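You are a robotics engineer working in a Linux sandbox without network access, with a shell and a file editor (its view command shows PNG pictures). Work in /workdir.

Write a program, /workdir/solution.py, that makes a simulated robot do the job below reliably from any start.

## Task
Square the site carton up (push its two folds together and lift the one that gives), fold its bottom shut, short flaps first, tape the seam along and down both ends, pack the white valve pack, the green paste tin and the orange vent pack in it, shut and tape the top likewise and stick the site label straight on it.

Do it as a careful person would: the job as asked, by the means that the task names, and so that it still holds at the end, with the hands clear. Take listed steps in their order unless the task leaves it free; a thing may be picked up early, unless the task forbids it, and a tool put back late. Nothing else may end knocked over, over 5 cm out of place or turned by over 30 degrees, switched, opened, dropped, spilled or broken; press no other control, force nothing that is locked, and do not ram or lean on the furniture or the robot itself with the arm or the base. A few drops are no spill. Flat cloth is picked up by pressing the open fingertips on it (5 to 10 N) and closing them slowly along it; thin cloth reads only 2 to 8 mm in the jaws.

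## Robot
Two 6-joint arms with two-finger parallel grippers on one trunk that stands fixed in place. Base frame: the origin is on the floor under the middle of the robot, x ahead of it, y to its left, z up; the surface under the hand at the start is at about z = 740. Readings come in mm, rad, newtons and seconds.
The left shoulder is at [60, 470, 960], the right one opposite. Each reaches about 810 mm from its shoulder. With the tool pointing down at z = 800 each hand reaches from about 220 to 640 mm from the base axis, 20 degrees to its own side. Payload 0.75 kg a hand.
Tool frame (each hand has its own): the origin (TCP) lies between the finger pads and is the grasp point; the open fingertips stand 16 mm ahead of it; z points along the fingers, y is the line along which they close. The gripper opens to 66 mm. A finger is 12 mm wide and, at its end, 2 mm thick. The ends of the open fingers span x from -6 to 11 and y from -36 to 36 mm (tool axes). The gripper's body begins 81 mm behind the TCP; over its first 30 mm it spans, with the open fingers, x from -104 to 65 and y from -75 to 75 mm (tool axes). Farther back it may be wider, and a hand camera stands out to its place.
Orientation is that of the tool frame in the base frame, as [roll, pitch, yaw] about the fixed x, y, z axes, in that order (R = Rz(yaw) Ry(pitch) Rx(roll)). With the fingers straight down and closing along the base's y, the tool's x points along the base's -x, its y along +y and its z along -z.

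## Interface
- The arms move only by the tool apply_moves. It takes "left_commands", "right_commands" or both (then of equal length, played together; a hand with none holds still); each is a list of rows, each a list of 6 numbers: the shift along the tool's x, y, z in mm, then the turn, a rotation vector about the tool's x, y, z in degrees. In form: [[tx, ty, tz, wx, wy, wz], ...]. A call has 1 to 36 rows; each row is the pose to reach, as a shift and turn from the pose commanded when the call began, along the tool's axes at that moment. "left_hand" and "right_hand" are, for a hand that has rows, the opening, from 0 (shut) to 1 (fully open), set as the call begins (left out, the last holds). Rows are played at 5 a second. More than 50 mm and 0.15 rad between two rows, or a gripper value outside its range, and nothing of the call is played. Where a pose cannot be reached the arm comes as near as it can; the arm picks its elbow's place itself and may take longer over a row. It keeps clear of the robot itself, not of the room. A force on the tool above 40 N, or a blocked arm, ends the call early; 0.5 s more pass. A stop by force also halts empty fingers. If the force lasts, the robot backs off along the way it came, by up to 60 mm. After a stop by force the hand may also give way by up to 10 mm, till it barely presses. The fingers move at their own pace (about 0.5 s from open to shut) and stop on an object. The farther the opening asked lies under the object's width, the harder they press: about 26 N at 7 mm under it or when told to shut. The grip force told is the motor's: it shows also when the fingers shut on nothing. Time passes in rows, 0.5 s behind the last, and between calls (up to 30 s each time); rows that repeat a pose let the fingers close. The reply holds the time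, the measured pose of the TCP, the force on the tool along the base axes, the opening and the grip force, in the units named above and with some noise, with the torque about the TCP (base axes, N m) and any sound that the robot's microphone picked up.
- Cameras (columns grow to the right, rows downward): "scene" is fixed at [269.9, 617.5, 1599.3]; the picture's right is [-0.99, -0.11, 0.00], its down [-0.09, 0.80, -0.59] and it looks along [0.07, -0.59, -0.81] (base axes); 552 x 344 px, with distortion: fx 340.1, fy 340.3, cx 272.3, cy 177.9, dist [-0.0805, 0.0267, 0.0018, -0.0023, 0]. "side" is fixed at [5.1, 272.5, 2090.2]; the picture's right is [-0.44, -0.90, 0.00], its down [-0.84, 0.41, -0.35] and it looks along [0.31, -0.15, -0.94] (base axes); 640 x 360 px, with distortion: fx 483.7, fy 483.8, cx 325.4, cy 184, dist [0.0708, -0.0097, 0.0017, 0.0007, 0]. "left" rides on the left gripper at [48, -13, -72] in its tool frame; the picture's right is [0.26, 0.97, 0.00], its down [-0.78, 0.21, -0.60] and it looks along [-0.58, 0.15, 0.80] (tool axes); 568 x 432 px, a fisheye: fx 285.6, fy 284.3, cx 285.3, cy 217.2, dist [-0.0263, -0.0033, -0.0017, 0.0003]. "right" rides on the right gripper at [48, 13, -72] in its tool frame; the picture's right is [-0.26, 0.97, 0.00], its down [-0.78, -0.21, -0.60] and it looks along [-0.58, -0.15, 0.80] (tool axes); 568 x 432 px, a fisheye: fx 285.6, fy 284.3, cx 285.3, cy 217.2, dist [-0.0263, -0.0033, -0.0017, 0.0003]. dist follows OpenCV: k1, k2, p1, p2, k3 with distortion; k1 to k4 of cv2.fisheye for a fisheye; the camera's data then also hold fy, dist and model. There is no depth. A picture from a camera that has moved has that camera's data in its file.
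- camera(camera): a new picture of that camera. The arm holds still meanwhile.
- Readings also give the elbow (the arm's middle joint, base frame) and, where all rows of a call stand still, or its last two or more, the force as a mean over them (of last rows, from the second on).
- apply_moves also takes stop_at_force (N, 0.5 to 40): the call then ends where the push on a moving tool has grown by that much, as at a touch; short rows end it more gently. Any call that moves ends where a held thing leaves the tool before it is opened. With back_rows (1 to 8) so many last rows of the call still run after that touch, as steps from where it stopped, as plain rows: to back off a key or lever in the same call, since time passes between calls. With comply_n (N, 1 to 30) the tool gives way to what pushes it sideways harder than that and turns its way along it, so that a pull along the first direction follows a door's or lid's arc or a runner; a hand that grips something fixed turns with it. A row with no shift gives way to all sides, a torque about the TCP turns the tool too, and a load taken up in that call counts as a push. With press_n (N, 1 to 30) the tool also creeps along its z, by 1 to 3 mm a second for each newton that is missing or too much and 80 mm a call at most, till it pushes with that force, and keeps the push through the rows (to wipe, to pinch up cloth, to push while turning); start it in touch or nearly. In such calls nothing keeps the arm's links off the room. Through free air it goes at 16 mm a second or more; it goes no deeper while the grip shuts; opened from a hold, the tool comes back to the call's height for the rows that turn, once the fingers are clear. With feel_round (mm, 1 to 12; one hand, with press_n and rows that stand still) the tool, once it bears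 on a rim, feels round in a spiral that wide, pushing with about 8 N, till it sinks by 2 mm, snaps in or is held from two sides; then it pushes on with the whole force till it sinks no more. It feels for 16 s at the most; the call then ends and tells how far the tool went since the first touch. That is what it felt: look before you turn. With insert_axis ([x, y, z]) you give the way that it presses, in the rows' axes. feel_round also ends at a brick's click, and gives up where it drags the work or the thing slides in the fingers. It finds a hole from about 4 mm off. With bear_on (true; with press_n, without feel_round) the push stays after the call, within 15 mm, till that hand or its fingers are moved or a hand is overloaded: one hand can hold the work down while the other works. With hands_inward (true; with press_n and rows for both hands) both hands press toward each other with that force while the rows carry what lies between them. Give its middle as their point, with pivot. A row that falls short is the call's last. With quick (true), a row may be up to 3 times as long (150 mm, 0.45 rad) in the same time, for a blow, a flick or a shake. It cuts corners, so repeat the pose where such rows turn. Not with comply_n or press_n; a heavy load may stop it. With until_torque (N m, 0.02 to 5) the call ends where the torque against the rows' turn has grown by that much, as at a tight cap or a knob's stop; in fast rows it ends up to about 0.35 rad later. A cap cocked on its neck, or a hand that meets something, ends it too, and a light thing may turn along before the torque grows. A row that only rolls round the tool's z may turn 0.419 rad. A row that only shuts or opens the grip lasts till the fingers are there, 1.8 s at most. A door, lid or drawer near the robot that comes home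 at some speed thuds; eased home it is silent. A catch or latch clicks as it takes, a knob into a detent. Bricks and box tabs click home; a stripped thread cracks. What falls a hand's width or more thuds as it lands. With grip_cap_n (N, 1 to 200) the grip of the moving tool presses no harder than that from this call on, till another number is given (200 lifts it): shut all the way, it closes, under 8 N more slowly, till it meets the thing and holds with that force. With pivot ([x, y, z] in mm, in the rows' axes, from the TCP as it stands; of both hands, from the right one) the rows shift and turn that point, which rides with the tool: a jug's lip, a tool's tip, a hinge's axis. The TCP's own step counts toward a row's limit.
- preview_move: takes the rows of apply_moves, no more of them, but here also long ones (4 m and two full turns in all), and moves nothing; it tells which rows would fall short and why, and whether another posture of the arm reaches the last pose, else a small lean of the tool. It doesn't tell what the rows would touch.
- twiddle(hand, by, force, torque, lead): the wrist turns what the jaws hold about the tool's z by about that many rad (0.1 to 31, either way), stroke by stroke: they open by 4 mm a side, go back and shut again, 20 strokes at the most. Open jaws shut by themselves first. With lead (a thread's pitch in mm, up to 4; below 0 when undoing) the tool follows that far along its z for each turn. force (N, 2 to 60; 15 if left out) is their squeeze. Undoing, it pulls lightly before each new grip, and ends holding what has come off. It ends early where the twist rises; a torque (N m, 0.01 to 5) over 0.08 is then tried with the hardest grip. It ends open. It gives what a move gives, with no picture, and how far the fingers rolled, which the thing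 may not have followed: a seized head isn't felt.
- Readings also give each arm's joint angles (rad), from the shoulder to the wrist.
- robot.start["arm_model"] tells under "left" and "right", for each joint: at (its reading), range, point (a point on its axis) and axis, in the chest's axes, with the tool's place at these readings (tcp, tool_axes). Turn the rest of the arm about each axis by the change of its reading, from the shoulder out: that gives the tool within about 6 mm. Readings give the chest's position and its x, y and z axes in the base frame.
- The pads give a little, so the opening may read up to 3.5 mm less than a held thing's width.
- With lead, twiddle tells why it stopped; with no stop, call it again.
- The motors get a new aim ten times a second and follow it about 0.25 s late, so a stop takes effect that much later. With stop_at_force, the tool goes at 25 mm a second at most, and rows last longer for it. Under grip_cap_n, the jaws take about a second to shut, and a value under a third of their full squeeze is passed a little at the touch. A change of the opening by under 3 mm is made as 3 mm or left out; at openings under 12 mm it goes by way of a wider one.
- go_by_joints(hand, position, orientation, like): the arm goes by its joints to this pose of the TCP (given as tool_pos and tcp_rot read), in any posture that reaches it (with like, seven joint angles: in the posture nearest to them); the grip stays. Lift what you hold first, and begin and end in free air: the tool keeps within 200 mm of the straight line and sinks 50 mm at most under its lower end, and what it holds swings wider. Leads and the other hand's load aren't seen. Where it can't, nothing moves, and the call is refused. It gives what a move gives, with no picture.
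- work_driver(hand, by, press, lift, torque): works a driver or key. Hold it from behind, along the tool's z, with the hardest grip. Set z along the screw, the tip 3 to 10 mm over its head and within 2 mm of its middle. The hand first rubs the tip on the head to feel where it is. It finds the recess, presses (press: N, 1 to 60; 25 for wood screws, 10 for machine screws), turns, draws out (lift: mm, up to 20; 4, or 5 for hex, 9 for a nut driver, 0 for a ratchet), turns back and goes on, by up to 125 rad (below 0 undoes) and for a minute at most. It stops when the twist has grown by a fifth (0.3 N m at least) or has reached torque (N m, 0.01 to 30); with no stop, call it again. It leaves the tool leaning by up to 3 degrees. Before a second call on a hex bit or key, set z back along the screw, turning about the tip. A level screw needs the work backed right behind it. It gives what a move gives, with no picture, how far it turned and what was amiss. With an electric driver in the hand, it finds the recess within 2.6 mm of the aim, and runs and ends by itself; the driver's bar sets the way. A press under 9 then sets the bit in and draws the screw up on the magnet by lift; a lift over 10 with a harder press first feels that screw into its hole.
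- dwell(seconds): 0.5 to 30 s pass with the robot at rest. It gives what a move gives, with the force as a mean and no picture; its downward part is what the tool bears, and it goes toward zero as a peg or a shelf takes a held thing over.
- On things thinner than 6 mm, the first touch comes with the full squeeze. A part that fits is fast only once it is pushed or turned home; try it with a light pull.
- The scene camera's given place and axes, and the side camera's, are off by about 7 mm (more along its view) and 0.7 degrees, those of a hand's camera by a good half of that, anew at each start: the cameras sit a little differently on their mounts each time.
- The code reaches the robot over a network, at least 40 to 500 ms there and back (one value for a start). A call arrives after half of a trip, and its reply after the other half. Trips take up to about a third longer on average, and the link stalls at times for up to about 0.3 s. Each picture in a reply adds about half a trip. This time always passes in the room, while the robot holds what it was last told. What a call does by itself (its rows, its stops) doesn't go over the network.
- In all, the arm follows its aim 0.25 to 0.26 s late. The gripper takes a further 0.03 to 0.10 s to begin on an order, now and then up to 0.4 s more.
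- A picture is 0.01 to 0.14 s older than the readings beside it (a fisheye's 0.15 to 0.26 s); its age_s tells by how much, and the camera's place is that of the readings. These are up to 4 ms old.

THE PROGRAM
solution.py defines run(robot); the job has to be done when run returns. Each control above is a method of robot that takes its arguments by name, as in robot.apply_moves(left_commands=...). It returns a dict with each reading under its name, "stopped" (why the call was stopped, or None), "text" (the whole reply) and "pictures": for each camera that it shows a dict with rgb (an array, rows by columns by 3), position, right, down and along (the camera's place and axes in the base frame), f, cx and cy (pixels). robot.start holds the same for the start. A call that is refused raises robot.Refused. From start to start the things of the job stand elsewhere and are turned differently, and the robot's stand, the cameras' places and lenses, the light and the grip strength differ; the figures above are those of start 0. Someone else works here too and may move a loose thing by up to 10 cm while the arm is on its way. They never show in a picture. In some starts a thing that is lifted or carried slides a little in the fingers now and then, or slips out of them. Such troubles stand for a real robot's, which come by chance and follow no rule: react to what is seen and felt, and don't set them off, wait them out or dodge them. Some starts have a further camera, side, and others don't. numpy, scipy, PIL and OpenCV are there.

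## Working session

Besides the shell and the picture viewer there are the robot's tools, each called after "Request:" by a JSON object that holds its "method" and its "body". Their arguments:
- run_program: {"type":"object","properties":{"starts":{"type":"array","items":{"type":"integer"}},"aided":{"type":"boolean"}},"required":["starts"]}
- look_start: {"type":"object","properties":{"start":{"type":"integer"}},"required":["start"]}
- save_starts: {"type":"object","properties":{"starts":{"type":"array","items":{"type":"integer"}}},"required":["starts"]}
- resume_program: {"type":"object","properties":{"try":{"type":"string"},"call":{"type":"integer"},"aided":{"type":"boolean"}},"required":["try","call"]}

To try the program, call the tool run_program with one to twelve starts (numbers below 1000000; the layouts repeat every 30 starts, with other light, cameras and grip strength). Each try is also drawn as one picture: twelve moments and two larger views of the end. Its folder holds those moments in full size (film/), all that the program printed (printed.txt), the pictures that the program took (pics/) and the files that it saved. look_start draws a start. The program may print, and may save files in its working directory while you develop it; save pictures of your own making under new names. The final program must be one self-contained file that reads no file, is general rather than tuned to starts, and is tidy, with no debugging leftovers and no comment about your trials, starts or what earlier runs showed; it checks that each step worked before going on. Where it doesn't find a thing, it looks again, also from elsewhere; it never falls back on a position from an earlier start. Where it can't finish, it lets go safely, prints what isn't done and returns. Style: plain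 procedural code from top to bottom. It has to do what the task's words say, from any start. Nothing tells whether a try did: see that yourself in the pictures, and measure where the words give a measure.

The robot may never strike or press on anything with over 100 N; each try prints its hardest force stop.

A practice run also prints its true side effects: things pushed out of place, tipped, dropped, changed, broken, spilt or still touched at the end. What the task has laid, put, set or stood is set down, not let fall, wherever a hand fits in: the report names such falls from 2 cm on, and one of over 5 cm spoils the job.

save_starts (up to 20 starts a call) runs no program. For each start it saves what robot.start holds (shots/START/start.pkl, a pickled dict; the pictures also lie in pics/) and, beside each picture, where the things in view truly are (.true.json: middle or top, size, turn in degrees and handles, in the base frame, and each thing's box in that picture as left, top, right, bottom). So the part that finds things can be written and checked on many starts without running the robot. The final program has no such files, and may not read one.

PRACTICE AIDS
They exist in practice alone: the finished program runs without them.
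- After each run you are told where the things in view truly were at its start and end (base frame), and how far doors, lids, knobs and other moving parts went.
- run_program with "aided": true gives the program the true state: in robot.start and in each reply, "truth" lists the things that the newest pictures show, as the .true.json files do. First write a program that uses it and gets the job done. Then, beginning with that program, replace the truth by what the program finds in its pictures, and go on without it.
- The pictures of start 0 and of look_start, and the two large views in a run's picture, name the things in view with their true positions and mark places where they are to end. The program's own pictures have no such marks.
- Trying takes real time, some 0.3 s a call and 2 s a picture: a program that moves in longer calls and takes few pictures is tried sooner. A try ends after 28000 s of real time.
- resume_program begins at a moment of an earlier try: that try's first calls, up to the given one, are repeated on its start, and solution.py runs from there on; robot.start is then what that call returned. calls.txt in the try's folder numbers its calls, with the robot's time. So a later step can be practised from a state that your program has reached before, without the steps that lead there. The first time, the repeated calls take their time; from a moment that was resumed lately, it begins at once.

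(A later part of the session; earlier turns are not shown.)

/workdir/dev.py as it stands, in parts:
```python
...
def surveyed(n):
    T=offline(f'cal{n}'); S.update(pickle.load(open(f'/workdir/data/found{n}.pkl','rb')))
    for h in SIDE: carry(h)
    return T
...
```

```bash
cd /workdir && cat src/k_fold.py src/l_pack.py src/z_run.py
```

```text
# ---------------------------------------------------------------- folding an end shut

def folded(box, **angles_by_side):
    upper = box["upper"].copy()
    for name, angle in angles_by_side.items():
        upper[SIDES.index(name)] = angle
    return dict(box, upper=upper)


def fold_short(side, over):
    """Pinch a short flap, roll it inward, and press it so far over that it stays nearly flat."""
    box = S["carton"]
    start = box["upper"][side]

    def on(angle, tilt=0, width=34):
        return finger_on(box, side, angle, tilt, width, np.interp(angle, [90, 150], [52, 42]))

    if start < 45:
        travel(R, backed(on(start, start, BOARD), 50), grip={R: 40})
        follow({R: [on(start, start, BOARD)]}, 60)
        settle({R: on(start, start, BOARD)})
        pinch(R)
        follow({R: [on(a, a, BOARD) for a in np.linspace(start, 53, 7)[1:]]}, 70)
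        for angle, tilt, width in ((57, 42, 11), (62, 30, 19), (72, 15, 28), (90, 0, 34)):
            follow({R: [on(angle, tilt, width)]}, 60, grip={R: width})
    else:
        travel(R, shifted(on(start), 50 * Z), grip={R: 34})
        follow({R: [on(start)]}, 50)
    follow({R: [on(a) for a in np.linspace(90, over, 4)]}, 50)
    follow({R: [on(a) for a in np.linspace(over, over - 62, 4)[1:]]}, 50)
    withdraw(R, 0, 100)
    see_carton(folded(box, **{SIDES[side]: over - 60}), play_mm=22)


def fold_back_flap():
    """The right hand wedges both short flaps down, and the left one rolls the back flap over them."""
    box = S["carton"]
    grip, start = plan_pinch(box)[1], box["upper"][BACK]
    travel(L, backed(end_pinch(box, start, *grip), 55), grip={L: 36})
    follow({L: [end_pinch(box, start, *grip)]}, 60)
    settle({L: end_pinch(box, start, *grip)})
    pinch(L)
    follow({L: [end_pinch(box, a, *grip) for a in (start / 2, 0)]}, 50)
    travel(R, wedge(box, 55), grip={R: 66})
    settle({R: wedge(box, 55)})
    follow({R: [wedge(box, -18)]}, 40)
    follow({L: [end_pinch(box, a, *grip) for a in (12, 25, 38)]}, 50)
    set_grip(R, 44)
    follow({R: [wedge(box, 90)]}, 80)
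    follow({L: [end_pinch(box, a, *grip) for a in (50, 64)]}, 50)
    box = see_carton(folded(box, far=88, back=62, near=88), (R,), flaps=(5, 10, 5, 10))
    if box["upper"][BACK] < 50:
        raise Trouble("the back flap has not gone over the short ones")


def fold_front_flap():
    """One right finger pushes the front flap over while the other takes the back flap over from the left hand."""
    box = S["carton"]

    def on(angle):
        return finger_on(box, FRONT, angle, 0, 64, 55)

    start = box["upper"][FRONT]
    outside = shifted(on(start), -16 * box["K"][:3, 1])
    travel(R, shifted(outside, 45 * Z), grip={R: 64})
    follow({R: [outside]}, 60)
    follow({R: [on(a) for a in np.linspace(start, 68, 6)]}, 50, push={R: 0 * Z})
    set_grip(L, 14)
    withdraw(L, 55, 0, 50)
    follow({R: [on(79), on(90)]}, 40, push={R: -2 * Z})
    bear({R: -6 * Z})
    box = see_carton(dict(box, upper=np.array(SHUT, float)), (L,), 20, (0, 4, 0, 4))
    press_down(L, on_top(box["K"], -70, 0, 0, *plan_near_hold(box["K"])[1]), 8, 36)
    ease_off(R, 60)
    box = see_carton(box, (R,), flaps=(0, 4, 0, 4))
    if box["upper"].min() < 82:
        raise Trouble("the long flaps do not lie flat")


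def press_down(hand, T, newtons, width):
    travel(hand, shifted(T, 25 * Z), grip={hand: width})
    follow({hand: [T]}, 40, push={hand: 0 * Z})
    bear({hand: -newtons * Z})


def ease_off(hand, rise):
    bear({hand: 0 * Z})
    withdraw(hand, 0, rise)


def shut_end(over):
    """Fold the upper end shut, short flaps first; the left hand stays on it."""
    S["work"] = plan_work(S["carton"]["K"][2, 3] - BENCH, CARTON)
    place_carton(rate_work)
    for side in (NEAR, FAR):
        for _ in range(3):
            if S["carton"]["upper"][side] < 64:
                fold_short(side, over)
    if min(S["carton"]["upper"][[NEAR, FAR]]) < 58:
        raise Trouble("the short flaps do not stay down")
    place_carton(rate_work, seen=True)
    fold_back_flap()
    fold_front_flap()


# ---------------------------------------------------------------- taping

def roll(K, stops, speed=25):
    """Lead the gun's roller through stops (x, z, pitch, push along x, push along z). Returns the rips heard."""
    S["rips"] = 0
    for stop in np.array(stops, float):
        way = []
        for x, z, pitch, *push in np.linspace(S.get("roller", stop), stop, 5)[1:]:
            G, push = gun_on(K, x, z, pitch), K[:3, [0, 2]] @ push
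            T = G @ S["in hand"][2]
            twist = np.cross(at(G, ROLLER) - T[:3, 3], push) @ G[:3, 2] / 1000
            give = np.sign(twist) * np.interp(abs(twist), [0, 0.54, 0.86, 1.12, 1.4], [0, 0.4, 2, 5, 8])
            way.append(turned(T, T[:3, 3], give * G[:3, 2]))
        follow({R: way}, speed, push={R: push})
        S["roller"] = stop
        check_hold()
    return S["rips"]


def tape_seam():
    """Run the gun up the far wall, along the seam and down the near wall, while the left hand holds the carton."""
    take_gun()
    place, K = S["at"]["tape gun"], S["carton"]["K"]
    (pitch,) = plan_stroke(K)[1]
    x, z = LENGTH / 2 + 12.5, HEIGHT / 2 + 12.5
    travel(R, gun_on(K, x + 30, 20, pitch) @ S["in hand"][2], speed=120)
    see_held_gun([look(R)])
    bear({L: -15 * Z})
    S.pop("roller", None)
    roll(K, [(x + 15, -12, pitch, 0, 0)], 50)
    roll(K, [(x, -12, pitch, 0, 0), (x, -12, pitch, -6.5, 0)], 15)
    far = roll(K, [(x, z - 14.5, pitch, -6.5, 0)])
    far += roll(K, [(x - 3.7, z - 3.7, pitch - 4, -4.5, -4.5), (x - 12.5, z, pitch - 7, 0, -7)], 10)
    top = roll(K, [(13, z, 62, 0, -7)])
    bear({L: 0 * Z})
    follow({L: [shifted(tool(L), 15 * Z - 20 * K[:3, 0])]}, 60)
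    along, *hold = plan_side_hold(K)[1]
    press_down(L, on_top(K, along, 55, *hold), 15, 20)
    top += roll(K, [(-66, z, 50, 0, -7), (-106, z, 32, 0, -7), (-x, z, 30, 0, -7)])
    near = roll(K, [(-x, z - 17, 30, 6.5, 0)], 15)
    near += roll(K, [(-x, -8, 28, 6.5, 0)])
    roll(K, [(-x, -8, 28, 0, 0), (-x - 30, -4, 28, 0, 0)])
    ease_off(L, 40)
    withdraw(R, 0, 60)
    travel(L, PARKED, grip={L: 66})
    print("rips", far, top, near)
    lay_gun(around(place))


# ---------------------------------------------------------------- turning the carton over

def turn_over():
    """Squeeze the carton between both hands by two upright edges, and roll it over onto its taped end."""
    box = place_carton(lambda K: plan_flip(K)[0])
    poses = flipping(box["K"], *plan_flip(box["K"])[1])
    ways = {hand: plan_edge(hand, poses)[1] for hand in SIDE}

    def squeeze(K, newtons, down=0.0):
        return {hand: -s * newtons * K[:3, :3] @ DIAGONAL - down * Z for hand, s in SIDE.items()}

    for hand, way in ways.items():
        travel(hand, way[0], grip={hand: 44})
    follow({hand: way[1:2] for hand, way in ways.items()}, 40, push=squeeze(poses[0], 0))
    bear(squeeze(poses[0], 8), 5)
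    for k in range(1, len(poses)):
        follow({hand: [way[k + 1]] for hand, way in ways.items()}, 90 if k < len(poses) - 1 else 30, push=squeeze(poses[k], 8))
    bear(squeeze(poses[-1], 7, 3))
    bear(squeeze(poses[-1], 0), 5)
    follow({hand: way[-1:] for hand, way in ways.items()}, 50)
    see_carton(carton(upright(poses[-1]), OPEN, SHUT), play_mm=22, flaps=(12, 12, 12, 12))


# ---------------------------------------------------------------- packing

def plan_taking(name, T):
    return choose(lambda heading: rate_grip(R, name, T, packing_grip(name, heading)), product(headings(name)))


def pack(name):
    """Bring a good within the right hand's reach, and set it on the carton's floor."""
    S["work"] = plan_packing(MOVABLE)
    place_carton(lambda K: 99 if np.hypot(*(K - S["work"])[:2, 3]) < 15 and abs(yaw_of(K) - yaw_of(S["work"])) < 6 else 0)
    for _ in range(5):
        rating, (heading,) = plan_taking(name, see(name))
        if rating > 6:
            break
        if not move_good(name, lambda T: plan_taking(name, T)[0] > 14):
            raise Trouble(f"the {name} cannot be brought within reach")
    take_good(R, name, packing_grip(name, heading))
    box = S["carton"]
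    inward, outward = stowing(box["K"], name, 38 * (sind(box["upper"][NEAR]) - sind(box["upper"][FAR])))
    travel(R, inward[0], then=inward, speed=150)
    settle({R: inward[0]})
    check_hold()
    follow({R: inward[1:3]}, 60)
    settle({R: inward[2]})
    follow({R: inward[3:]}, 40)
    release()
    del S["room"][name]
    follow({R: outward}, 60)
    set_grip(R, 66, 1)


# ---------------------------------------------------------------- the label

def stick_label():
    """Peel the label off the feeder, lay it on the carton's top beside the seam and dab it down."""
    K = place_carton(lambda K: plan_label(K)[0])["K"]
    see("feeder", (L,))
    (skew,) = plan_label(K)[1]
    travel(L, peeling(skew)[0], grip={L: 24})
    settle({L: peeling(skew)[0]}, 1)
    follow({L: peeling(skew)[1:2]}, 30)
    settle({L: peeling(skew)[1]}, 1)
    set_grip(L, 0, 4, grip_cap_n=200)
    follow({L: peeling(skew)[2:]}, 30)
    carry(L, lattice([0, 15, 25], [-35, 0, 35], [30, 70, 110], 10))
    travel(L, laying(K, -28, 80, skew), speed=130)
    settle({L: laying(K, -28, 80, skew)})
    follow({L: [laying(K, x, height, skew) for x, height in ((-28, 50), (-36, 35), (-42, 18), (-44, 6))]}, 25)
    carry(L)

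    def dab(x, y, rise=0.0):
        return K @ tip_at([x, 34 + y, HEIGHT / 2 + 1 + rise], axes([0, 0.2, -1], x=-Y))

    press_down(R, dab(25, 0), 6, 0)
    set_grip(L, 7)
    follow({L: [laying(K, -74, 6, skew)]}, 20)
    follow({L: [laying(K, -104, 30, skew)]}, 40)
    travel(L, PARKED, grip={L: 66})
    for x, y in ((0, 0), (-38, 0), (-42, 24), (0, 26), (42, 24), (42, -24), (0, -26), (-42, -24)):
        ease_off(R, 14)
        follow({R: [dab(x, y, 14)]}, 80)
        follow({R: [dab(x, y)]}, 40, push={R: 0 * Z})
        bear({R: -8 * Z})
    ease_off(R, 60)


# ---------------------------------------------------------------- the job

def square():
    prepare_squaring()
    square_up()


def put_gun_back():
    if np.abs(gap(S["at"]["tape gun"], S["gun home"])).max() > 20:
        take_gun()
        lay_gun(around(S["gun home"]))


def park():
    for hand in SIDE:
        travel(hand, PARKED, grip={hand: 66})


STEPS = (("look the bench over", take_stock), ("square the carton up", square), ("stand it up", stand_up),
         ("fold its bottom shut", lambda: shut_end(138)), ("tape the bottom", tape_seam), ("turn it over", turn_over),
         *((f"pack the {name}", lambda name=name: pack(name)) for name in GOODS),
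         ("fold its top shut", lambda: shut_end(130)), ("tape the top", tape_seam), ("stick the label on", stick_label),
         ("put the tape gun back", put_gun_back), ("clear the hands", park))
```

```bash
cd /workdir && cat src/e_things.py src/i_goods.py; cat solution.py; cat tools/dry.py
```

```text
# ---------------------------------------------------------------- finding the things

# Each thing's parts (size, colour, middle, corners), in a frame that lies on the bench under it.
THINGS = {
    "flat carton": [((372, 254, 9), "card", (0, 0, 4.5), 4)],
    "feeder": [((114, 76, 1), "white", (0, 0, 75.2), 4), ((110, 120, 74), "slate", (32, 0, 37), 4)],
    "tape gun": [((133, 21, 30), "blue", (-87, -18, 29), 4), ((74, 74, 1), "blue", (34, 8, 53.5), 20),
                 ((110, 110, 48), "tape", (34, 8, 29), 24), ((25, 25, 50), "dark", (141, -50, 29), 12)],
    "leaflet": [((50, 420, 1), "white", (25, 0, 0), 4)],
    "valve pack": [((95, 48, 38), "pale", (0, 0, 19), 4)],
    "paste tin": [((53, 53, 36), "green", (0, 0, 18), 16)],
    "vent pack": [((60, 42, 32), "orange", (0, 0, 16), 4), ((60, 13, 0.4), "pale", (0, 0, 32.2), 4)],
}
GOODS = ("valve pack", "paste tin", "vent pack")


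def shape(name, T):
    if name == "leaflet":
        return [part(T @ spun(-61.3 * Y), (309, 420, 1), "white", (154.5, 0, 0))]
    return [part(T, *piece) for piece in THINGS[name]]


def stains(views, points, colour):
    """How much of a colour the pictures show at an array of points, and where any of them sees it."""
    total = weight = np.zeros(points.shape[:2])
    for view in views:
        both, inside = sampled(view, points, np.dstack([tones(view), uncovered(view)]))
        way = points - view["place"][:3, 3]
        share = inside * (both[..., 3] > 0.9) * (view["f"] * way[..., 2] / (way ** 2).sum(2)) ** 2
        total, weight = total + share * likeness(both[..., :3], colour), weight + share
    return (total / (weight + 1e-9)).astype(np.float32), weight > 0


def spot(pieces, views, middle, span, yaws, allowed=None):
    """The likeliest places (x, y, yaw) for a thing, by the colours of its parts' tops."""
    corner, count = np.asarray(middle[:2]) - span, (np.full(2, 2) * span / 4).astype(int)
    rim = int(max(np.hypot(*size[:2]) / 2 + np.hypot(*centre[:2]) for size, _, centre, _ in pieces) / 4) + 5
    scores = np.zeros((len(yaws), count[1], count[0]))
    for size, colour, centre, corners in pieces:
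        top = BENCH + centre[2] + size[2] / 2
        found = stains(views, grid([*(corner - 4 * rim), top], 4 * X, 4 * Y, *(count + 2 * rim)), colour)[0]
        for score, yaw in zip(scores, yaws):
            T, ring, _, _ = part(placed(0, 0, yaw), size, colour, centre, corners)
            inside = np.zeros((2 * rim + 1, 2 * rim + 1), np.float32)
            cv2.fillConvexPoly(inside, (4 * at(T, np.c_[ring, 0 * ring[:, 0]])[:, :2] + 16 * rim).astype(np.int32), 1, shift=4)
            around = cv2.dilate(inside, np.ones((9, 9))) - inside
            score += cv2.matchTemplate(found, inside / inside.sum() - around / around.sum(), cv2.TM_CCORR)
    points = grid([*corner, BENCH], 4 * X, 4 * Y, *count)
    if allowed:
        scores *= allowed(points)
    best = []
    for _ in range(3):
        k, row, column = np.unravel_index(scores.argmax(), scores.shape)
        best.append((scores.max() / len(pieces), [*points[row, column, :2], yaws[k]]))
        scores *= np.linalg.norm(points - points[row, column], axis=2) > 30
    return best


def note(name, T):
    """Remember where a thing is, also as something to keep clear of."""
    S["at"][name] = T
    S["room"][name] = as_blocks(shape(name, T))
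    if name == "tape gun":
        S["room"][name].append(block(T, [90, 56, 58], [108, -34, 29]))


def find(name, views, near=None, within=150):
    """Look for a thing in some pictures, near a place or all over the bench. True if it was found."""
    def allowed(points):
        free = points[..., 0] > S["edge"] - 10
        for other_name, T in S["at"].items():
            if other_name != name and other_name in THINGS and other_name != "leaflet":
                for size, _, centre, _ in THINGS[other_name]:
                    free &= (np.abs(at(inv(T), points) - centre)[..., :2] > np.array(size[:2]) / 2).any(2)
        return free & (points[..., 1] < S["left edge"])

    middle, span = ((570, -100), np.array([380, 700])) if near is None else (near[:3, 3], np.full(2, within))
    yaws = {"paste tin": [0], "flat carton": range(-180, 0, 4), "leaflet": range(-40, 41, 4), "feeder": range(-72, 73, 6),
            "tape gun": range(-180, 180, 6)}.get(name, range(-90, 90, 10))
    tries = []
    for score, guess in spot(THINGS[name], views, middle, span, list(yaws), allowed):
        close = [view for view in views if in_picture(view, project(view, [*guess[:2], BENCH + 30]), -60)]
        close.sort(key=lambda view: np.linalg.norm(view["place"][:3, 3] - [*guess[:2], BENCH]))
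        numbers, share, _ = fit(lambda p: shape(name, placed(*p)), guess, [20, 20, 0.01 if name == "paste tin" else 10],
                                close[:6], [name], 30 if name == "leaflet" else 14)
        tries.append((score + share, score, share, numbers))
    _, score, share, numbers = max(tries, key=lambda t: t[0])
    S["quality"] = (score, share, sorted(t[0] for t in tries)[-2])
    if score < 0.15 or share < 0.25:
        return False
    note(name, placed(*numbers))
    return True


def bench_edge(views, corner, outward, along, steps, length):
    """How far outward from a corner of the searched strip the bench ends: where it gets darker and colder."""
    points = grid([*corner, BENCH], 3 * outward, 8 * along, steps, length // 8)
    drops = []
    for view in views:
        both, inside = sampled(view, points, np.dstack([tones(view), uncovered(view)]))
        level, shown = both[..., :3] @ [3, 0, 1], inside & (both[..., 3] > 0.9) & (likeness(both[..., :3], "card") < 0.5)
        drops.append(np.ma.masked_array(np.clip(level[:, :-3] - level[:, 3:], -0.4, 0.4), ~(shown[:, :-3] & shown[:, 3:])))
    drops = np.ma.concatenate(drops)
    return 3 * (np.argmax(drops.sum(0).filled(0) / (drops.count(0) + 40)) + 1.5)


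def take_stock():
    """Survey the bench and find its edges and all things on it."""
    for _ in range(2):
        views = survey()
        balance(views)
        S["edge"] = 420 - bench_edge(views, (420, -550), -X, Y, 85, 900)
        S["left edge"] = 280 + bench_edge(views, (S["edge"] + 20, 280), Y, X, 130, 400)
        furnish(S["edge"])
        missing = [name for name in THINGS if not find(name, views)]
        if not missing:
            return
    raise Trouble("not found on the bench: " + ", ".join(missing))


# ---------------------------------------------------------------- handling the goods and the gun

BENCH_LENGTH = 1300.0


def on_bench(balls, inset):
    x, y = balls[:, 0], balls[:, 1]
    return x.min() > S["edge"] + inset and S["left edge"] - BENCH_LENGTH + inset < y.min() and y.max() < S["left edge"] - inset


def good_balls(name, T):
    return outline(shape(name, T)[:1], 20)


def spread_for(name):
    return min(66, size_of(name)[1] + 17)


def rate_grip(hand, name, T, grip):
    """How well a hand takes a good that stands at T."""
    return margin(hand, [backed(T @ grip, 60), T @ grip, shifted(T @ grip, 30 * Z)], ("bench", name), spread_for(name))


def grips_for(name):
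    """The hands and grips that can take a good where it stands; awkward ones only if no plain one has room."""
    slide, rated = {"valve pack": 22, "paste tin": 6, "vent pack": 9}[name], []
    for depth, roll, along in product((15, 11), (0, 10, -10), (0, slide, -slide)):
        for lean, hand, heading in product((0, 24, 12, 36, 48), (L, R), headings(name)):
            grip = good_grip(name, heading, lean, along, roll, depth)
            rated.append((rate_grip(hand, name, S["at"][name], grip) - abs(roll) / 3 + (depth - 15) / 2, hand, grip))
        if sum(rating > 12 for rating, hand, _ in rated if hand == L) > 3:
            break
    least = max(min(12, max(rating for rating, hand, _ in rated if hand == L) - 4), -6)
    return sum(([(hand, grip) for rating, h, grip in rated if h == hand and rating > least][:12] for hand in SIDE), [])


def take_good(hand, name, grip):
    """Pick a good up, where it has just been seen. Returns the tool's pose in its frame."""
    travel(hand, backed(S["at"][name] @ grip, 60), grip={hand: spread_for(name)})
    if not still_there(name, hand):
        raise Trouble(f"the {name} is no longer where it was")
    T = S["at"][name] @ grip
    follow({hand: [backed(T, 25), T]}, 50)
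    settle({hand: T})
    if abs(set_grip(hand, 0, 8, grip_cap_n=10) - size_of(name)[1] + 1) > 5:
        raise Trouble(f"the {name} was not caught squarely")
    taken = inv(S["at"][name]) @ tool(hand)
    taken = taken @ pose((inv(taken) @ grip)[1, 3] * Y)
    del S["room"][name]
    carry(hand, good_balls(name, inv(taken)), 1.0)
    S["in hand"] = (hand, name, taken)
    follow({hand: [shifted(T, 30 * Z)]}, 50)
    return taken


def check_hold():
    hand, name, _ = S["in hand"]
    if opening(hand) < 12:
        raise Trouble(f"the {name} has slipped out of the fingers")


def release():
    """Open the hand that holds a thing, which is then where the hand has brought it."""
    hand, name, taken = S.pop("in hand")
    T = tool(hand) @ inv(taken)
    set_grip(hand, 54 if name == "tape gun" else spread_for(name), grip_cap_n=200)
    carry(hand)
    note(name, placed(*T[:2, 3], yaw_of(T)))


def set_down(place):
    """Put the thing in the hand on the bench, and lift the hand off."""
    hand, _, taken = S["in hand"]
    T = place @ taken
    travel(hand, shifted(T, 30 * Z), speed=130)
    check_hold()
    follow({hand: [shifted(T, 8 * Z)]}, 50)
    follow({hand: [shifted(T, -1 * Z)]}, 20, push={hand: -1.5 * Z})
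    release()
    follow({hand: [shifted(T, 65 * Z)]}, 70)
    set_grip(hand, 66, 1)


def move_good(name, suits):
    """Take a good to the nearest free place that suits. False if no hand can do so at present."""
    T, things, grips = S["at"][name], room(("bench", "stand", name)), grips_for(name)
    spots = sorted(product(np.arange(S["edge"] + 40, 620, 20), range(-120, 560, 20)), key=lambda p: np.hypot(*(p - T[:2, 3])))
    for (x, y), spin in product(spots, (0, 25, -25, 50, -50, 75, -75, 100, -100, 125, -125)) if grips else ():
        place = placed(x, y, yaw_of(T) + spin)
        balls = good_balls(name, place)
        if on_bench(balls, 10) and distance(balls, things) > 30 and suits(place):
            rating, (hand, grip) = choose(lambda hand, grip: rate_grip(hand, name, place, grip), grips, 10)
            if rating >= 10:
                take_good(hand, name, grip)
                set_down(place)
                return True
    return False


def make_room(zones):
    """Move the goods and the gun out of some blocks."""
    def clear(name, T, by):
        return distance(good_balls(name, T), zones) > by

    while blocking := [name for name in GOODS if not clear(name, S["at"][name], 0)]:
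        for name in blocking:
            see(name)
            if clear(name, S["at"][name], 0) or move_good(name, lambda T: clear(name, T, 15)):
                break
        else:
            raise Trouble("the goods cannot be moved out of the carton's way")
    G = S["at"]["tape gun"]
    if distance(moved(G, GUN_BALLS), zones) < 0 or rate_gun(G, GUN_GRIP) < 10:
        take_gun()
        places = product(np.arange(S["edge"] + 130, 600, 25), range(-720, -440, 25), (15, 25, 5))
        places = sorted(places, key=lambda p: np.hypot(*(p[:2] - G[:2, 3])) + abs(p[2] - 15))
        lay_gun([placed(*p) for p in places], lambda T: min(distance(moved(T, GUN_BALLS), zones) + 5, rate_gun(T, GUN_GRIP)))


def rate_gun(G, grip):
    return margin(R, [shifted(G @ grip, rise * Z) for rise in (0, 70)], ("bench", "tape gun"), 54)


def take_gun():
    """Pick the gun up by its handle; where the wrist needs it, the hand comes askew and the jaws turn the gun."""
    def askew(skew):
        G = S["at"]["tape gun"]
        return turned(G, at(G, GUN_GRIP[:3, 3]), skew * Z)

    see("tape gun", (R,))
    _, (slant, skew) = choose(lambda slant, skew: rate_gun(askew(skew), gun_grip(slant)),
                              product((45, 39, 33), (0, 5, -5, 9, -9)), 8)
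    travel(R, shifted(askew(skew) @ gun_grip(slant), 70 * Z), grip={R: 54})
    if not still_there("tape gun", R):
        raise Trouble("the tape gun is no longer where it was")
    T = askew(skew) @ gun_grip(slant)
    follow({R: [shifted(T, 35 * Z), T]}, 50)
    settle({R: T}, 1)
    if abs(set_grip(R, 0, 5, grip_cap_n=200) - 22) > 4:
        raise Trouble("the tape gun's handle was missed")
    S.setdefault("gun home", S["at"]["tape gun"])
    del S["room"]["tape gun"]
    hold_gun(gun_grip(slant))
    follow({R: [shifted(T, 45 * Z)]}, 40)


def hold_gun(taken):
    S["in hand"] = (R, "tape gun", taken)
    carry(R, moved(inv(taken), GUN_BALLS), 4.0, at(inv(taken), [15, -5, 29]), at(inv(taken), ROLLER))


def see_held_gun(views):
    """Find how the gun lies in the jaws, which it turns in under its own weight."""
    check_hold()
    taken = S["in hand"][2]

    def varied(p):
        return shifted(turned(taken, taken[:3, 3], p[3:]), p[:3])

    numbers, share, _ = fit(lambda p: shape("tape gun", tool(R) @ inv(varied(p))), np.zeros(6), [5, 1.5, 3, 2, 6, 2.5],
                            views, (), 20, 8)
    if share > 0.3:
        hold_gun(varied(numbers))
    return share > 0.3


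def lay_gun(places, suits=lambda T: 99):
    """Lay the gun down at the first of some places that has room and suits."""
    def rate(T):
        balls = moved(T, GUN_BALLS)
        return worst((lambda: 99 if on_bench(balls[7:], 25) and on_bench(balls, -25) else -99, lambda: suits(T),
                      lambda: distance(balls, room(("bench", "stand"))), lambda: rate_gun(T, S["in hand"][2])))

    _, (place,) = choose(rate, [(T,) for T in places], 18)
    travel(R, shifted(place @ S["in hand"][2], 60 * Z), speed=120)
    see_held_gun([look(R)])
    set_down(place)


def around(T):
    """Places close to one, the closest first."""
    options = sorted(product((0, 14, -14, 24), (0, -14, 14), (0, 6, -6, 12, -12)), key=lambda d: np.hypot(*d[:2]) + 2 * abs(d[2]))
    return [placed(T[0, 3] + dx, T[1, 3] + dy, yaw_of(T) + spin) for dx, dy, spin in options]
import sys; sys.path.insert(0,'/workdir')
from dev import *
def run(robot): go(robot,1,3,source='cal',before=lambda:spy('square_up','fold_over','fold_short','fold_back_flap','fold_front_flap'))
"""dry run without physics: perfect world, logs the tightest clearances per step"""
import sys; sys.path.insert(0,'/workdir')
import dev
from dev import *
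G=vars(dev); TIGHT={}; COUNT={}
def fake_play(paths,grip=None,push=None,**o):
    push=push or {}; w=where(); COUNT['rows']=COUNT.get('rows',0)+len(next(iter(paths.values())))+3
    for h,x in (grip or {}).items(): S['reply'][h+'_grip_width']=x
    n=len(next(iter(paths.values())))
    for k in list(range(0,n,2))+[n-1]:
        q={h:paths[h][k] if h in paths else S['aim'][h] for h in SIDE}; B={h:arm_balls(h,q[h]) for h in SIDE}
        d={'arms':apart(B[L],B[R])}
        for h in paths:
            body=arm_balls(h,q[h],laden=False)[len(FINGER)*2:]
            for name,bl in S['room'].items(): d[h[0]+':'+name]=distance(body if name in('carton','flat carton','bench') or 'take' in w or 'stick' in w or 'set_down' in w else B[h],bl)
            d[h[0]+':ease']=3*ease(q[h])
        for name,v in d.items():
            if v<TIGHT.get((w,name),8): TIGHT[(w,name)]=v
    for h in paths: S['aim'][h]=np.array(paths[h][-1]); S['read'][h]=S['aim'][h]-S['offset'][h]; S['push'][h]=push.get(h,np.zeros(3))
    if np.linalg.norm(push.get(R,0*Z))>11 and 'square_up' in w: S['read'][R]=inverse(R,shifted(tool(R),push[R]/2))-S['offset'][R]
    return False
def fake_grip(hand,width,rows=3,**o):
    f=sys._getframe(1); n=f.f_code.co_name
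    if width==0: width={'pinch':2.6,'take_gun':21.8}.get(n,0) if n!='take_good' else size_of(f.f_locals['name'])[1]-.6
    S['reply'][hand+'_grip_width']=width; return width
def fake_look(hand): COUNT['pics']=COUNT.get('pics',0)+1; return dict(name=hand)
def fake_find(name,*a): return True
G.update(play=fake_play,set_grip=fake_grip,look=fake_look,find=fake_find,fit=lambda shape,guess,*a,**k:(np.array(guess,float),.9,0),print=lambda *a:None)
for k,v in dict(tape_found=lambda *a:True).items(): G[k]=v
first=int(os.environ.get('FIRST',1)); last=int(os.environ.get('LAST',99))
for n in map(int,sys.argv[1:]) if sys.argv[1:] else range(30):
    S.clear(); surveyed(n); TIGHT.clear(); COUNT.clear(); out=[]; t00=time.time()
    if first>1: S.update(pickle.load(open(f'/tmp/dry{n}_{first}.pkl','rb')))
    for k in range(first,min(last+1,len(STEPS))):
        t0=time.time(); r0=COUNT.get('rows',0)
        try: STEPS[k][1]()
        except Exception as e:
            out.append(f'\n   FAILED {k} {e!r} '+' < '.join(f'{f.name}:{f.lineno}' for f in traceback.extract_tb(e.__traceback__)[::-1])); break
        out.append(f"{k}:{(COUNT.get('rows',0)-r0)/5:.0f}/{time.time()-t0:.0f}")
        pickle.dump({k:v for k,v in S.items() if k!='robot'},open(f'/tmp/dry{n}_{k+1}.pkl','wb'))
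    print(n,'pics',COUNT.get('pics'),' '.join(out)); t=[f'{w} {x} {v:.0f}' for (w,x),v in TIGHT.items() if v<float(os.environ.get('BELOW',4)) and not(x[2:]=='carton' and w.split('/')[-1] in('fold_short','carry_carton','pack','square_up'))]
    if t: print('    ','; '.join(t),flush=True)
```

```bash
cd /workdir && cat runs/013_start4/solution.py | head -80; echo ------; cat runs/014_start4/solution.py | head -60; echo -----; cat runs/013_start4/printed.txt | tail -40
```

```text
import sys; sys.path.insert(0,'/workdir')
from dev import *
def run(robot):
    restore(robot,'cal4'); tip=tip_at
    RL=lambda t:axes([0,-sind(t),-cosd(t)],x=-X); RR=lambda t:axes([0,sind(t),-cosd(t)],x=-X)
    P=lambda f:{'left':-f*Y,'right':f*Y}
    x=395; ok=False
    swing({'left':inverse('left',tip([x,50,850],RL(30))),'right':inverse('right',tip([x,-348,850],RR(0)))},grip={'left':0,'right':0})
    for tl,zl,tr,zr in ((33,741,0,742),(33,741,25,748),(28,742,10,748),(33,742.5,25,750)):
        S['robot'].camera(camera='scene'); y0=tru('site carton')['centre'][1]+110
        L1=tip([x,y0+12,zl+1.5],RL(tl)); R1=tip([x,y0-382,zr],RR(tr))
        follow({'left':[L1],'right':[R1]},80); settle({'left':L1,'right':R1},1)
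        follow({'left':[tip([x,y0+2,zl],RL(tl))],'right':[tip([x,y0-372,zr],RR(tr))]},15,push=P(0)); bear(P(6))
        tips=lambda:(at(tool('left'),16*Z)-[0,y0,0],at(tool('right'),16*Z)-[0,y0-370,0])
        print('variant',tl,zl,tr,zr,*tips())
        follow({'right':[tip([x,y0-371,zr+30],RR(tr))]},25,push=P(6))
        for f in (6,12,18,24):
            if f>6 and bear(P(f)): break
            S['robot'].camera(camera='right'); print(f,*tips(),carton_truth()[:50])
            if tru('site carton left wall')['now']>6: ok=True; break
        if ok: break
        bear(P(5)); follow({'right':[tip([x,y0-371,zr],RR(tr))]},25,push=P(5)); bear(P(0))
        follow({'left':[shifted(L1,[0,8,25])],'right':[shifted(R1,[0,-5,25])]},60)
    snap('scene'); snap('left')
    def arc(a0,a1,f):
        way=[]
        for a in np.linspace(a0,a1,8)[1:]:
            way.append(tip([x,y0-220-150*cosd(a),zr+150*sind(a)-min(a/4,12)],RR(tr+min(a-12,50-tr))))
        follow({'right':way},40,push=P(f)); show('right',a1)
    if ok:
        bear(P(6))
        for a0,a1,f in((12,45,2),(45,85,1)):
            arc(a0,a1,f); snap('scene',a1); print(carton_truth())
        follow({'right':[shifted(tool('right'),[0,-90,20])]},40); snap('scene'); print(carton_truth())
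        S['robot'].dwell(seconds=15); snap('right'); print(carton_truth())
    checkpoint('sq4')
    sheet()
------
import sys; sys.path.insert(0,'/workdir')
from dev import *
def run(robot):
    restore(robot,'sq4'); tip=tip_at
    def C():
        t=tru('site carton'); return placed(*t['centre'][:2],t['yaw'])
    def ang():
        S['robot'].camera(camera='scene'); print('   ',carton_truth()[:90]); return tru('site carton left wall')['now']
    def V(Cn,th,w=24,back=0,tilt=None):
        u=Cn[:3,0]; corner=at(Cn,[110+150*cosd(th),0,3.5+150*sind(th)])
        b=-u*cosd(th/2)-Z*sind(th/2)
        corner=corner-b*3.5/sind(th/2)*0.8
        t=min(90-th/2,60) if tilt is None else tilt
        return tip(corner+b*((w/2)/np.tan(np.radians(th/2))-back),axes(-u*sind(t)-Z*cosd(t),x=-Cn[:3,1])),b
    Cn=C(); th=29
    T,b=V(Cn,th,back=70); follow({'right':[T]},80,grip={'right':24})
    T,b=V(Cn,th,back=22); follow({'right':[T]},40); show('right'); snap('scene')
    Cn=shifted(Cn,[0,8,0])
    follow({'right':[V(Cn,a,back=max(0,(60-a)*0.6))[0] for a in np.linspace(35,80,8)]},40,push={'right':3*V(Cn,80)[1]}); show('right'); ang(); snap('scene')
    bear({'right':-5*Z+1*Y})
    follow({'left':[shifted(tool('left'),[0,15,10]),shifted(tool('left'),[-60,90,190])]},80); ang(); Cn=C()
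    for top in (110,140,168):
        a0=tru('site carton left wall')['now']
        follow({'right':[V(Cn,a)[0] for a in np.linspace(a0,top,8)[1:]]},40,push={'right':-4*Z}); show('right',top); a=ang(); snap('scene',top)
        back=max(top-65,72)
        follow({'right':[V(Cn,a)[0] for a in np.linspace(top,back,8)[1:]]},40,push={'right':-3*Z}); show('right',back); a=ang(); Cn=C()
    follow({'right':[shifted(tool('right'),[0,-80,60])]},40); ang(); snap('scene')
    S['robot'].dwell(seconds=15); ang()
    checkpoint('ov4')
    sheet()
-----
variant 33 741 0 742 [400.5   2.4 742.6] [397.3  -2.  742.8]
6 [400.3   2.1 742.6] [396.   -0.3 772.8]  C[416.0, -70.0, 751.0] y-90.0 t5 rw=2 lw=2 rb=-0 
12 [400.1   2.1 742.5] [397.9   0.4 775.1]  C[417.0, -70.0, 751.0] y-90.0 t5 rw=2 lw=2 rb=-0 
18 [400.    2.  742.7] [398.4   0.7 775.1]  C[417.0, -70.0, 752.0] y-90.0 t5 rw=2 lw=2 rb=-0 
24 [400.2   1.5 742.7] [398.7   1.4 775.5]  C[417.0, -69.0, 752.0] y-90.0 t5 rw=2 lw=2 rb=-0 
variant 33 741 25 748 [394.8   1.2 742.2] [395.9   1.8 747.7]
6 [394.    0.3 742.5] [395.6   2.  778.3]  C[415.0, -45.0, 751.0] y-88.0 t5 lw=2 rw=2 rb=0 l
12 [394.3   0.3 742.4] [396.1   2.5 779.7]  C[415.0, -45.0, 751.0] y-88.0 t5 lw=2 rw=2 rb=0 l
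18 [394.2  -0.1 742.4] [393.    5.  780.1]  C[414.0, -46.0, 742.0] y-88.0 t0 lw=14 rw=14 rb=0
45 R [ 397.7 -283.2  852.8] F [ 1.3 -4.1 -4.6] w 0.0 lag [ 2.7 -4.9 -0.3]
 C[417.0, -44.0, 742.0] y-88.0 t0 lw=41 rw=41 lb=-0 rb=0 lt=-0 kw=139 kb=0 rt=0 fb=0 ft=1
85 R [ 404.2 -194.1  902.1] F [-5.5 -9.8  8.7] w 0.0 lag [ 9.2 -8.8  6.4]
 C[421.0, -45.0, 743.0] y-86.0 t1 lw=82 rw=82 lb=-0 rb=0 lt=-0 kw=98 rt=0 kb=0 fb=0 ft=1
 C[415.0, -55.0, 742.0] y-86.0 t0 lw=29 lb=-0 lt=-0 fb=1 kw=151 rw=29 kb=0 ft=1 rb=0 kt=-0
 C[415.0, -55.0, 742.0] y-86.0 t0 lw=29 lb=-0 lt=-0 fb=1 kw=151 rw=29 kb=0 ft=1 rb=0 kt=-0
CHECKPOINT sq4 try 013_start4 call 94
```

```bash
cd /workdir && grep -n "square_up\|fold_over" runs/056_start4/log.txt | head -40; echo; grep -n "square_up\|fold_over" runs/057_start4/log.txt | head -40
```

```text
10: 115 square_up flat carton True [ 426. -208.] -91 err [ 1.3 -2. ] -1.1
11: 128   [stopped: stopped in row 5 (right hand): the force on the tool passed its limit at 40 N (the reading square/square_up ]
12: 128 FAILED Trouble('stopped in row 5 (right hand): the force on the tool passed its limit at 40 N (the readings are from after the stop); the commanded pose is now the measured one') play:280 < follow:320 < square_up:96 < square:7 < <lambda>:109 < go:109

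10: 115 square_up flat carton True [ 426. -208.] -91 err [ 1.4 -1.9] -1.1
11: 117    square_up:68 L lag[0. 0. 0.] F[-7.  7.  4.] w0.0 R lag[0. 0. 0.] F[-1. -1.  3.] w24.1 C[434.0, -132.0, 742.0] y-92.0 t0 wall 2.0
12: 119    square_up:69 L lag[0. 0. 0.] F[-5.  5.  3.] w0.0 R lag[0. 0. 0.] F[-5. -0.  3.] w24.1 C[434.0, -132.0, 742.0] y-92.0 t0 wall 2.0
13: 121    square_up:69 L lag[0. 0. 0.] F[-4.  4.  3.] w0.0 R lag[0. 0. 0.] F[-3.  1. -2.] w24.1 C[434.0, -132.0, 742.0] y-92.0 t0 wall 2.0
14: 123    square_up:69 L lag[0. 0. 0.] F[ 3. -2.  3.] w0.0 C[434.0, -132.0, 742.0] y-92.0 t0 wall 2.0
15: 125    square_up:77 L lag[ 1.7 -0.2  2. ] F[-8.  8.  3.] w0.0 R lag[ 0.2 -0.2 -0.4] F[ 3. -1. -4.] w24.4 C[434.0, -131.0, 742.0] y-92.0 t0 wall 2.0
16: 127    square_up:78 L lag[ 0.5 -1.2  2.2] F[-2.  8.  2.] w0.0 R lag[ 0.9  1.7 -0.5] F[ 4. -6. -3.] w25.2 C[434.0, -130.0, 742.0] y-92.0 t0 wall 2.0
17: 129    square_up:80 R lag[-0.9  1.1 -0.1] F[ 2. -5. -6.] w25.2 C[433.0, -130.0, 751.0] y-92.0 t5 wall 2.0
18: 131    square_up:82 L lag[-0.8 -2.6  2.3] F[ 0. 13.  4.] w0.0 R lag[-0.4  2.1  1.5] F[  4. -12.  -4.] w26.3 C[433.0, -131.0, 751.0] y-92.0 t5 wall 2.0
19: 133    square_up:82 L lag[-0.9 -2.9  2.4] F[ 5. 15.  4.] w0.0 R lag[-0.3  2.6  2. ] F[  4. -17.  -4.] w27.4 C[433.0, -131.0, 751.0] y-92.0 t5 wall 2.0
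20: 135    square_up:82 L lag[-1.2 -3.1  2.6] F[ 5. 20.  2.] w0.0 R lag[0.7 2.8 3.8] F[  4. -21.  -3.] w28.1 C[433.0, -131.0, 752.0] y-92.0 t5 wall 2.0
21: 137    square_up:92 L lag[-1.2 -3.1  2.2] F[-3.  8.  3.] w0.0 R lag[0.8 0.6 3.5] F[ 2. -5. -4.] w25.2 C[433.0, -131.0, 752.0] y-92.0 t5 wall 2.0
22: 139    square_up:96 R lag[ 0.7 -4.3  0.2] F[-3. -5.  2.] w25.2 C[433.0, -131.0, 751.0] y-92.0 t5 wall 2.0
23: 141    square_up:96 R lag[ 0.1 -3.1  0.4] F[ 0. -2.  1.] w24.8 C[432.0, -132.0, 761.0] y-91.0 t10 wall 2.0
24: 143    square_up:96 R lag[ 4.5 -7.2  2.7] F[ 0. -5. -2.] w21.5 C[434.0, -129.0, 769.0] y-91.0 t14 wall 2.0
25: 145    square_up:96 R lag[1.1 0.2 2. ] F[-0. -1. -4.] w24.1 C[429.0, -131.0, 778.0] y-91.0 t19 wall 2.0
26: 147    square_up:98 R lag[0.6 1.6 1.5] F[ 2. -1. -5.] w23.7 C[427.0, -132.0, 781.0] y-90.0 t21 wall 2.0
27: 149    square_up:98 R lag[-2.1  2.5  0.3] F[ 1. -2. -6.] w23.7 C[427.0, -130.0, 787.0] y-91.0 t24 wall 2.0
28: 151    square_up:98 R lag[-1.9  2.3 -0.6] F[ 0. -1. -5.] w23.7 C[427.0, -127.0, 793.0] y-91.0 t28 wall 2.0
29: 153    square_up:98 R lag[ 2.  -6.3  1.3] F[-0. -5. -2.] w24.1 C[430.0, -122.0, 796.0] y-91.0 t30 wall 2.0
30: 155    square_up:99 R lag[ 3.7 -6.   2. ] F[ 3. -4. -1.] w24.1 C[431.0, -122.0, 796.0] y-91.0 t30 wall 2.0
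31: 157    square_up:100 L lag[0. 0. 0.] F[ 9. -8. -4.] w0.0 C[429.0, -115.0, 796.0] y-91.0 t30 wall 2.0
32: 159   [stopped: stopped in row 24 (right hand): the force on the tool passed its limit at 40 N (the readin square_up/fold_over ]
33: 159 FAILED Trouble('stopped in row 24 (right hand): the force on the tool passed its limit at 40 N (the readings are from after the stop); the commanded pose is now the measured one') play:280 < follow:320 < fold_over:109 < square_up:102 < square:7 < <lambda>:137 < go:137
```

```bash
cd /workdir && cat > /tmp/q.py <<'E'
import sys; sys.path.insert(0,'/workdir')
from dev import *
for n in range(30):
    T=surveyed(n)
    print(n,[ (T[k]['now']) for k in('site carton left wall','site carton right wall') if k in T], T['site carton']['size'], T['site carton']['centre'],end=' | ')
print(); T=surveyed(4)
for k,v in T.items():
    if 'carton' in k: print(k,{a:b for a,b in v.items() if a not in('name','box','call')})
E
python /tmp/q.py; sed -n '/^11[5-9] /,$p' runs/056_start4/trace.txt | head -20
```

```text
0 [2.0, 2.0] [220.0, 101.0, 4.0] [462.0, -67.0, 742.0] | 1 [2.0, 2.0] [220.0, 101.0, 4.0] [291.0, -157.0, 742.0] | 2 [2.0, 2.0] [220.0, 101.0, 4.0] [440.0, -182.0, 742.0] | 3 [2.0, 2.0] [220.0, 101.0, 4.0] [415.0, 25.0, 742.0] | 4 [2.0, 2.0] [220.0, 101.0, 4.0] [415.0, -75.0, 742.0] | 5 [2.0, 2.0] [220.0, 101.0, 4.0] [423.0, -116.0, 742.0] | 6 [2.0, 2.0] [220.0, 101.0, 4.0] [528.0, -228.0, 742.0] | 7 [2.0, 2.0] [220.0, 101.0, 4.0] [436.0, -106.0, 742.0] | 8 [2.0, 2.0] [220.0, 101.0, 4.0] [537.0, -157.0, 742.0] | 9 [2.0] [220.0, 101.0, 4.0] [504.0, -208.0, 742.0] | 10 [2.0, 2.0] [220.0, 101.0, 4.0] [465.0, -25.0, 742.0] | 11 [2.0, 2.0] [220.0, 101.0, 4.0] [305.0, -123.0, 742.0] | 12 [2.0, 2.0] [220.0, 101.0, 4.0] [474.0, -156.0, 742.0]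 | 13 [2.0] [220.0, 101.0, 4.0] [500.0, -203.0, 742.0] | 14 [2.0, 2.0] [220.0, 101.0, 4.0] [454.0, -65.0, 742.0] | 15 [2.0, 2.0] [220.0, 101.0, 4.0] [480.0, -35.0, 742.0] | 16 [2.0, 2.0] [220.0, 101.0, 4.0] [479.0, -193.0, 742.0] | 17 [2.0, 2.0] [220.0, 101.0, 4.0] [465.0, -125.0, 742.0] | 18 [2.0, 2.0] [220.0, 101.0, 4.0] [463.0, -67.0, 742.0] | 19 [2.0, 2.0] [220.0, 101.0, 4.0] [407.0, -155.0, 742.0] | 20 [2.0] [220.0, 101.0, 4.0] [484.0, -257.0, 742.0] | 21 [2.0] [220.0, 101.0, 4.0] [570.0, -214.0, 742.0] | 22 [2.0, 2.0] [220.0, 101.0, 4.0] [465.0, -11.0, 742.0] | 23 [2.0, 2.0] [220.0, 101.0, 4.0] [456.0, -153.0, 742.0] | 24 [2.0, 2.0] [220.0, 101.0, 4.0] [411.0, -74.0, 742.0] | 25 [2.0, 2.0] [220.0, 101.0, 4.0] [465.0, -125.0, 742.0] | 26 [2.0, 2.0] [220.0, 101.0, 4.0] [370.0, -166.0, 742.0] | 27 [2.0, 2.0] [220.0, 101.0, 4.0] [462.0, -136.0, 742.0] | 28 [2.0, 2.0] [220.0, 101.0, 4.0] [478.0, -103.0, 742.0] | 29 [2.0, 2.0] [220.0, 101.0, 4.0] [327.0, -116.0, 742.0] | 
site carton {'centre': [415.0, -75.0, 742.0], 'size': [220.0, 101.0, 4.0], 'yaw': -90.0, 'tilt': 0, 'foot_top_z': [740.0, 743.0]}
site carton inside {'top': [370.0, -75.0, 818.0], 'size': [208.0, 138.0], 'yaw': -90.0}
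site carton left bottom flap {'centre': [330.0, -40.0, 748.0], 'handles': [[300.0, -64.0, 749.0]], 'moves': 'turns', 'axis': [0.0, -1.0, 0.03], 'pivot': [368.0, -40.0, 748.0], 'now': 0.0, 'shut_open': [90.0, 0.0]}
site carton front bottom flap {'centre': [326.0, -75.0, 742.0], 'handles': [[296.0, -39.0, 742.0]], 'moves': 'turns', 'axis': [0.0, 1.0, 0.0], 'pivot': [364.0, -75.0, 742.0], 'now': 0.0, 'shut_open': [90.0, 0.0]}
site carton back bottom flap {'centre': [326.0, -225.0, 751.0], 'handles': [[296.0, -261.0, 751.0]], 'moves': 'turns', 'axis': [0.0, -1.0, 0.0], 'pivot': [364.0, -225.0, 751.0], 'now': 0.0, 'shut_open': [90.0, 0.0]}
site carton left wall {'centre': [415.0, -40.0, 748.0], 'moves': 'turns', 'axis': [-1.0, 0.0, 0.0], 'pivot': [415.0, -115.0, 749.0], 'now': 2.0, 'shut_open': [90.0, 0.0]}
site carton right bottom flap {'centre': [330.0, -260.0, 744.0], 'handles': [[300.0, -236.0, 744.0]], 'moves': 'turns', 'axis': [0.0, 1.0, -0.03], 'pivot': [368.0, -260.0, 744.0], 'now': -0.0, 'shut_open': [90.0, 0.0]}
site carton back wall {'centre': [415.0, -225.0, 751.0], 'moves': 'turns', 'axis': [-1.0, 0.0, 0.0], 'pivot': [415.0, -335.0, 749.0], 'now': 178.0, 'shut_open': [90.0, 0.0]}
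site carton right wall {'centre': [415.0, -260.0, 744.0], 'moves': 'turns', 'axis': [-1.0, 0.0, 0.0], 'pivot': [415.0, -185.0, 743.0], 'now': 2.0, 'shut_open': [90.0, 0.0]}
site carton left top flap {'centre': [500.0, -40.0, 748.0], 'handles': [[530.0, -40.0, 748.0]], 'moves': 'turns', 'axis': [0.0, 1.0, -0.03], 'pivot': [462.0, -40.0, 748.0], 'now': 0.0, 'shut_open': [90.0, 0.0]}
site carton front top flap {'centre': [504.0, -75.0, 742.0], 'handles': [[534.0, -75.0, 742.0]], 'moves': 'turns', 'axis': [0.0, -1.0, 0.0], 'pivot': [466.0, -75.0, 742.0], 'now': 0.0, 'shut_open': [90.0, 0.0]}
site carton back top flap {'centre': [504.0, -225.0, 751.0], 'handles': [[534.0, -225.0, 751.0]], 'moves': 'turns', 'axis': [0.0, 1.0, 0.0], 'pivot': [466.0, -225.0, 751.0], 'now': 0.0, 'shut_open': [90.0, 0.0]}
site carton right top flap {'centre': [500.0, -260.0, 744.0], 'handles': [[530.0, -260.0, 744.0]], 'moves': 'turns', 'axis': [0.0, -1.0, 0.03], 'pivot': [462.0, -260.0, 744.0], 'now': -0.0, 'shut_open': [90.0, 0.0]}
carton leaflet {'centre': [799.0, -190.0, 873.0], 'size': [420.0, 193.0, 265.0], 'yaw': -90.0, 'tilt': 0, 'foot_top_z': [740.0, 1005.0]}sed: can't read runs/056_start4/trace.txt: No such file or directory
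```

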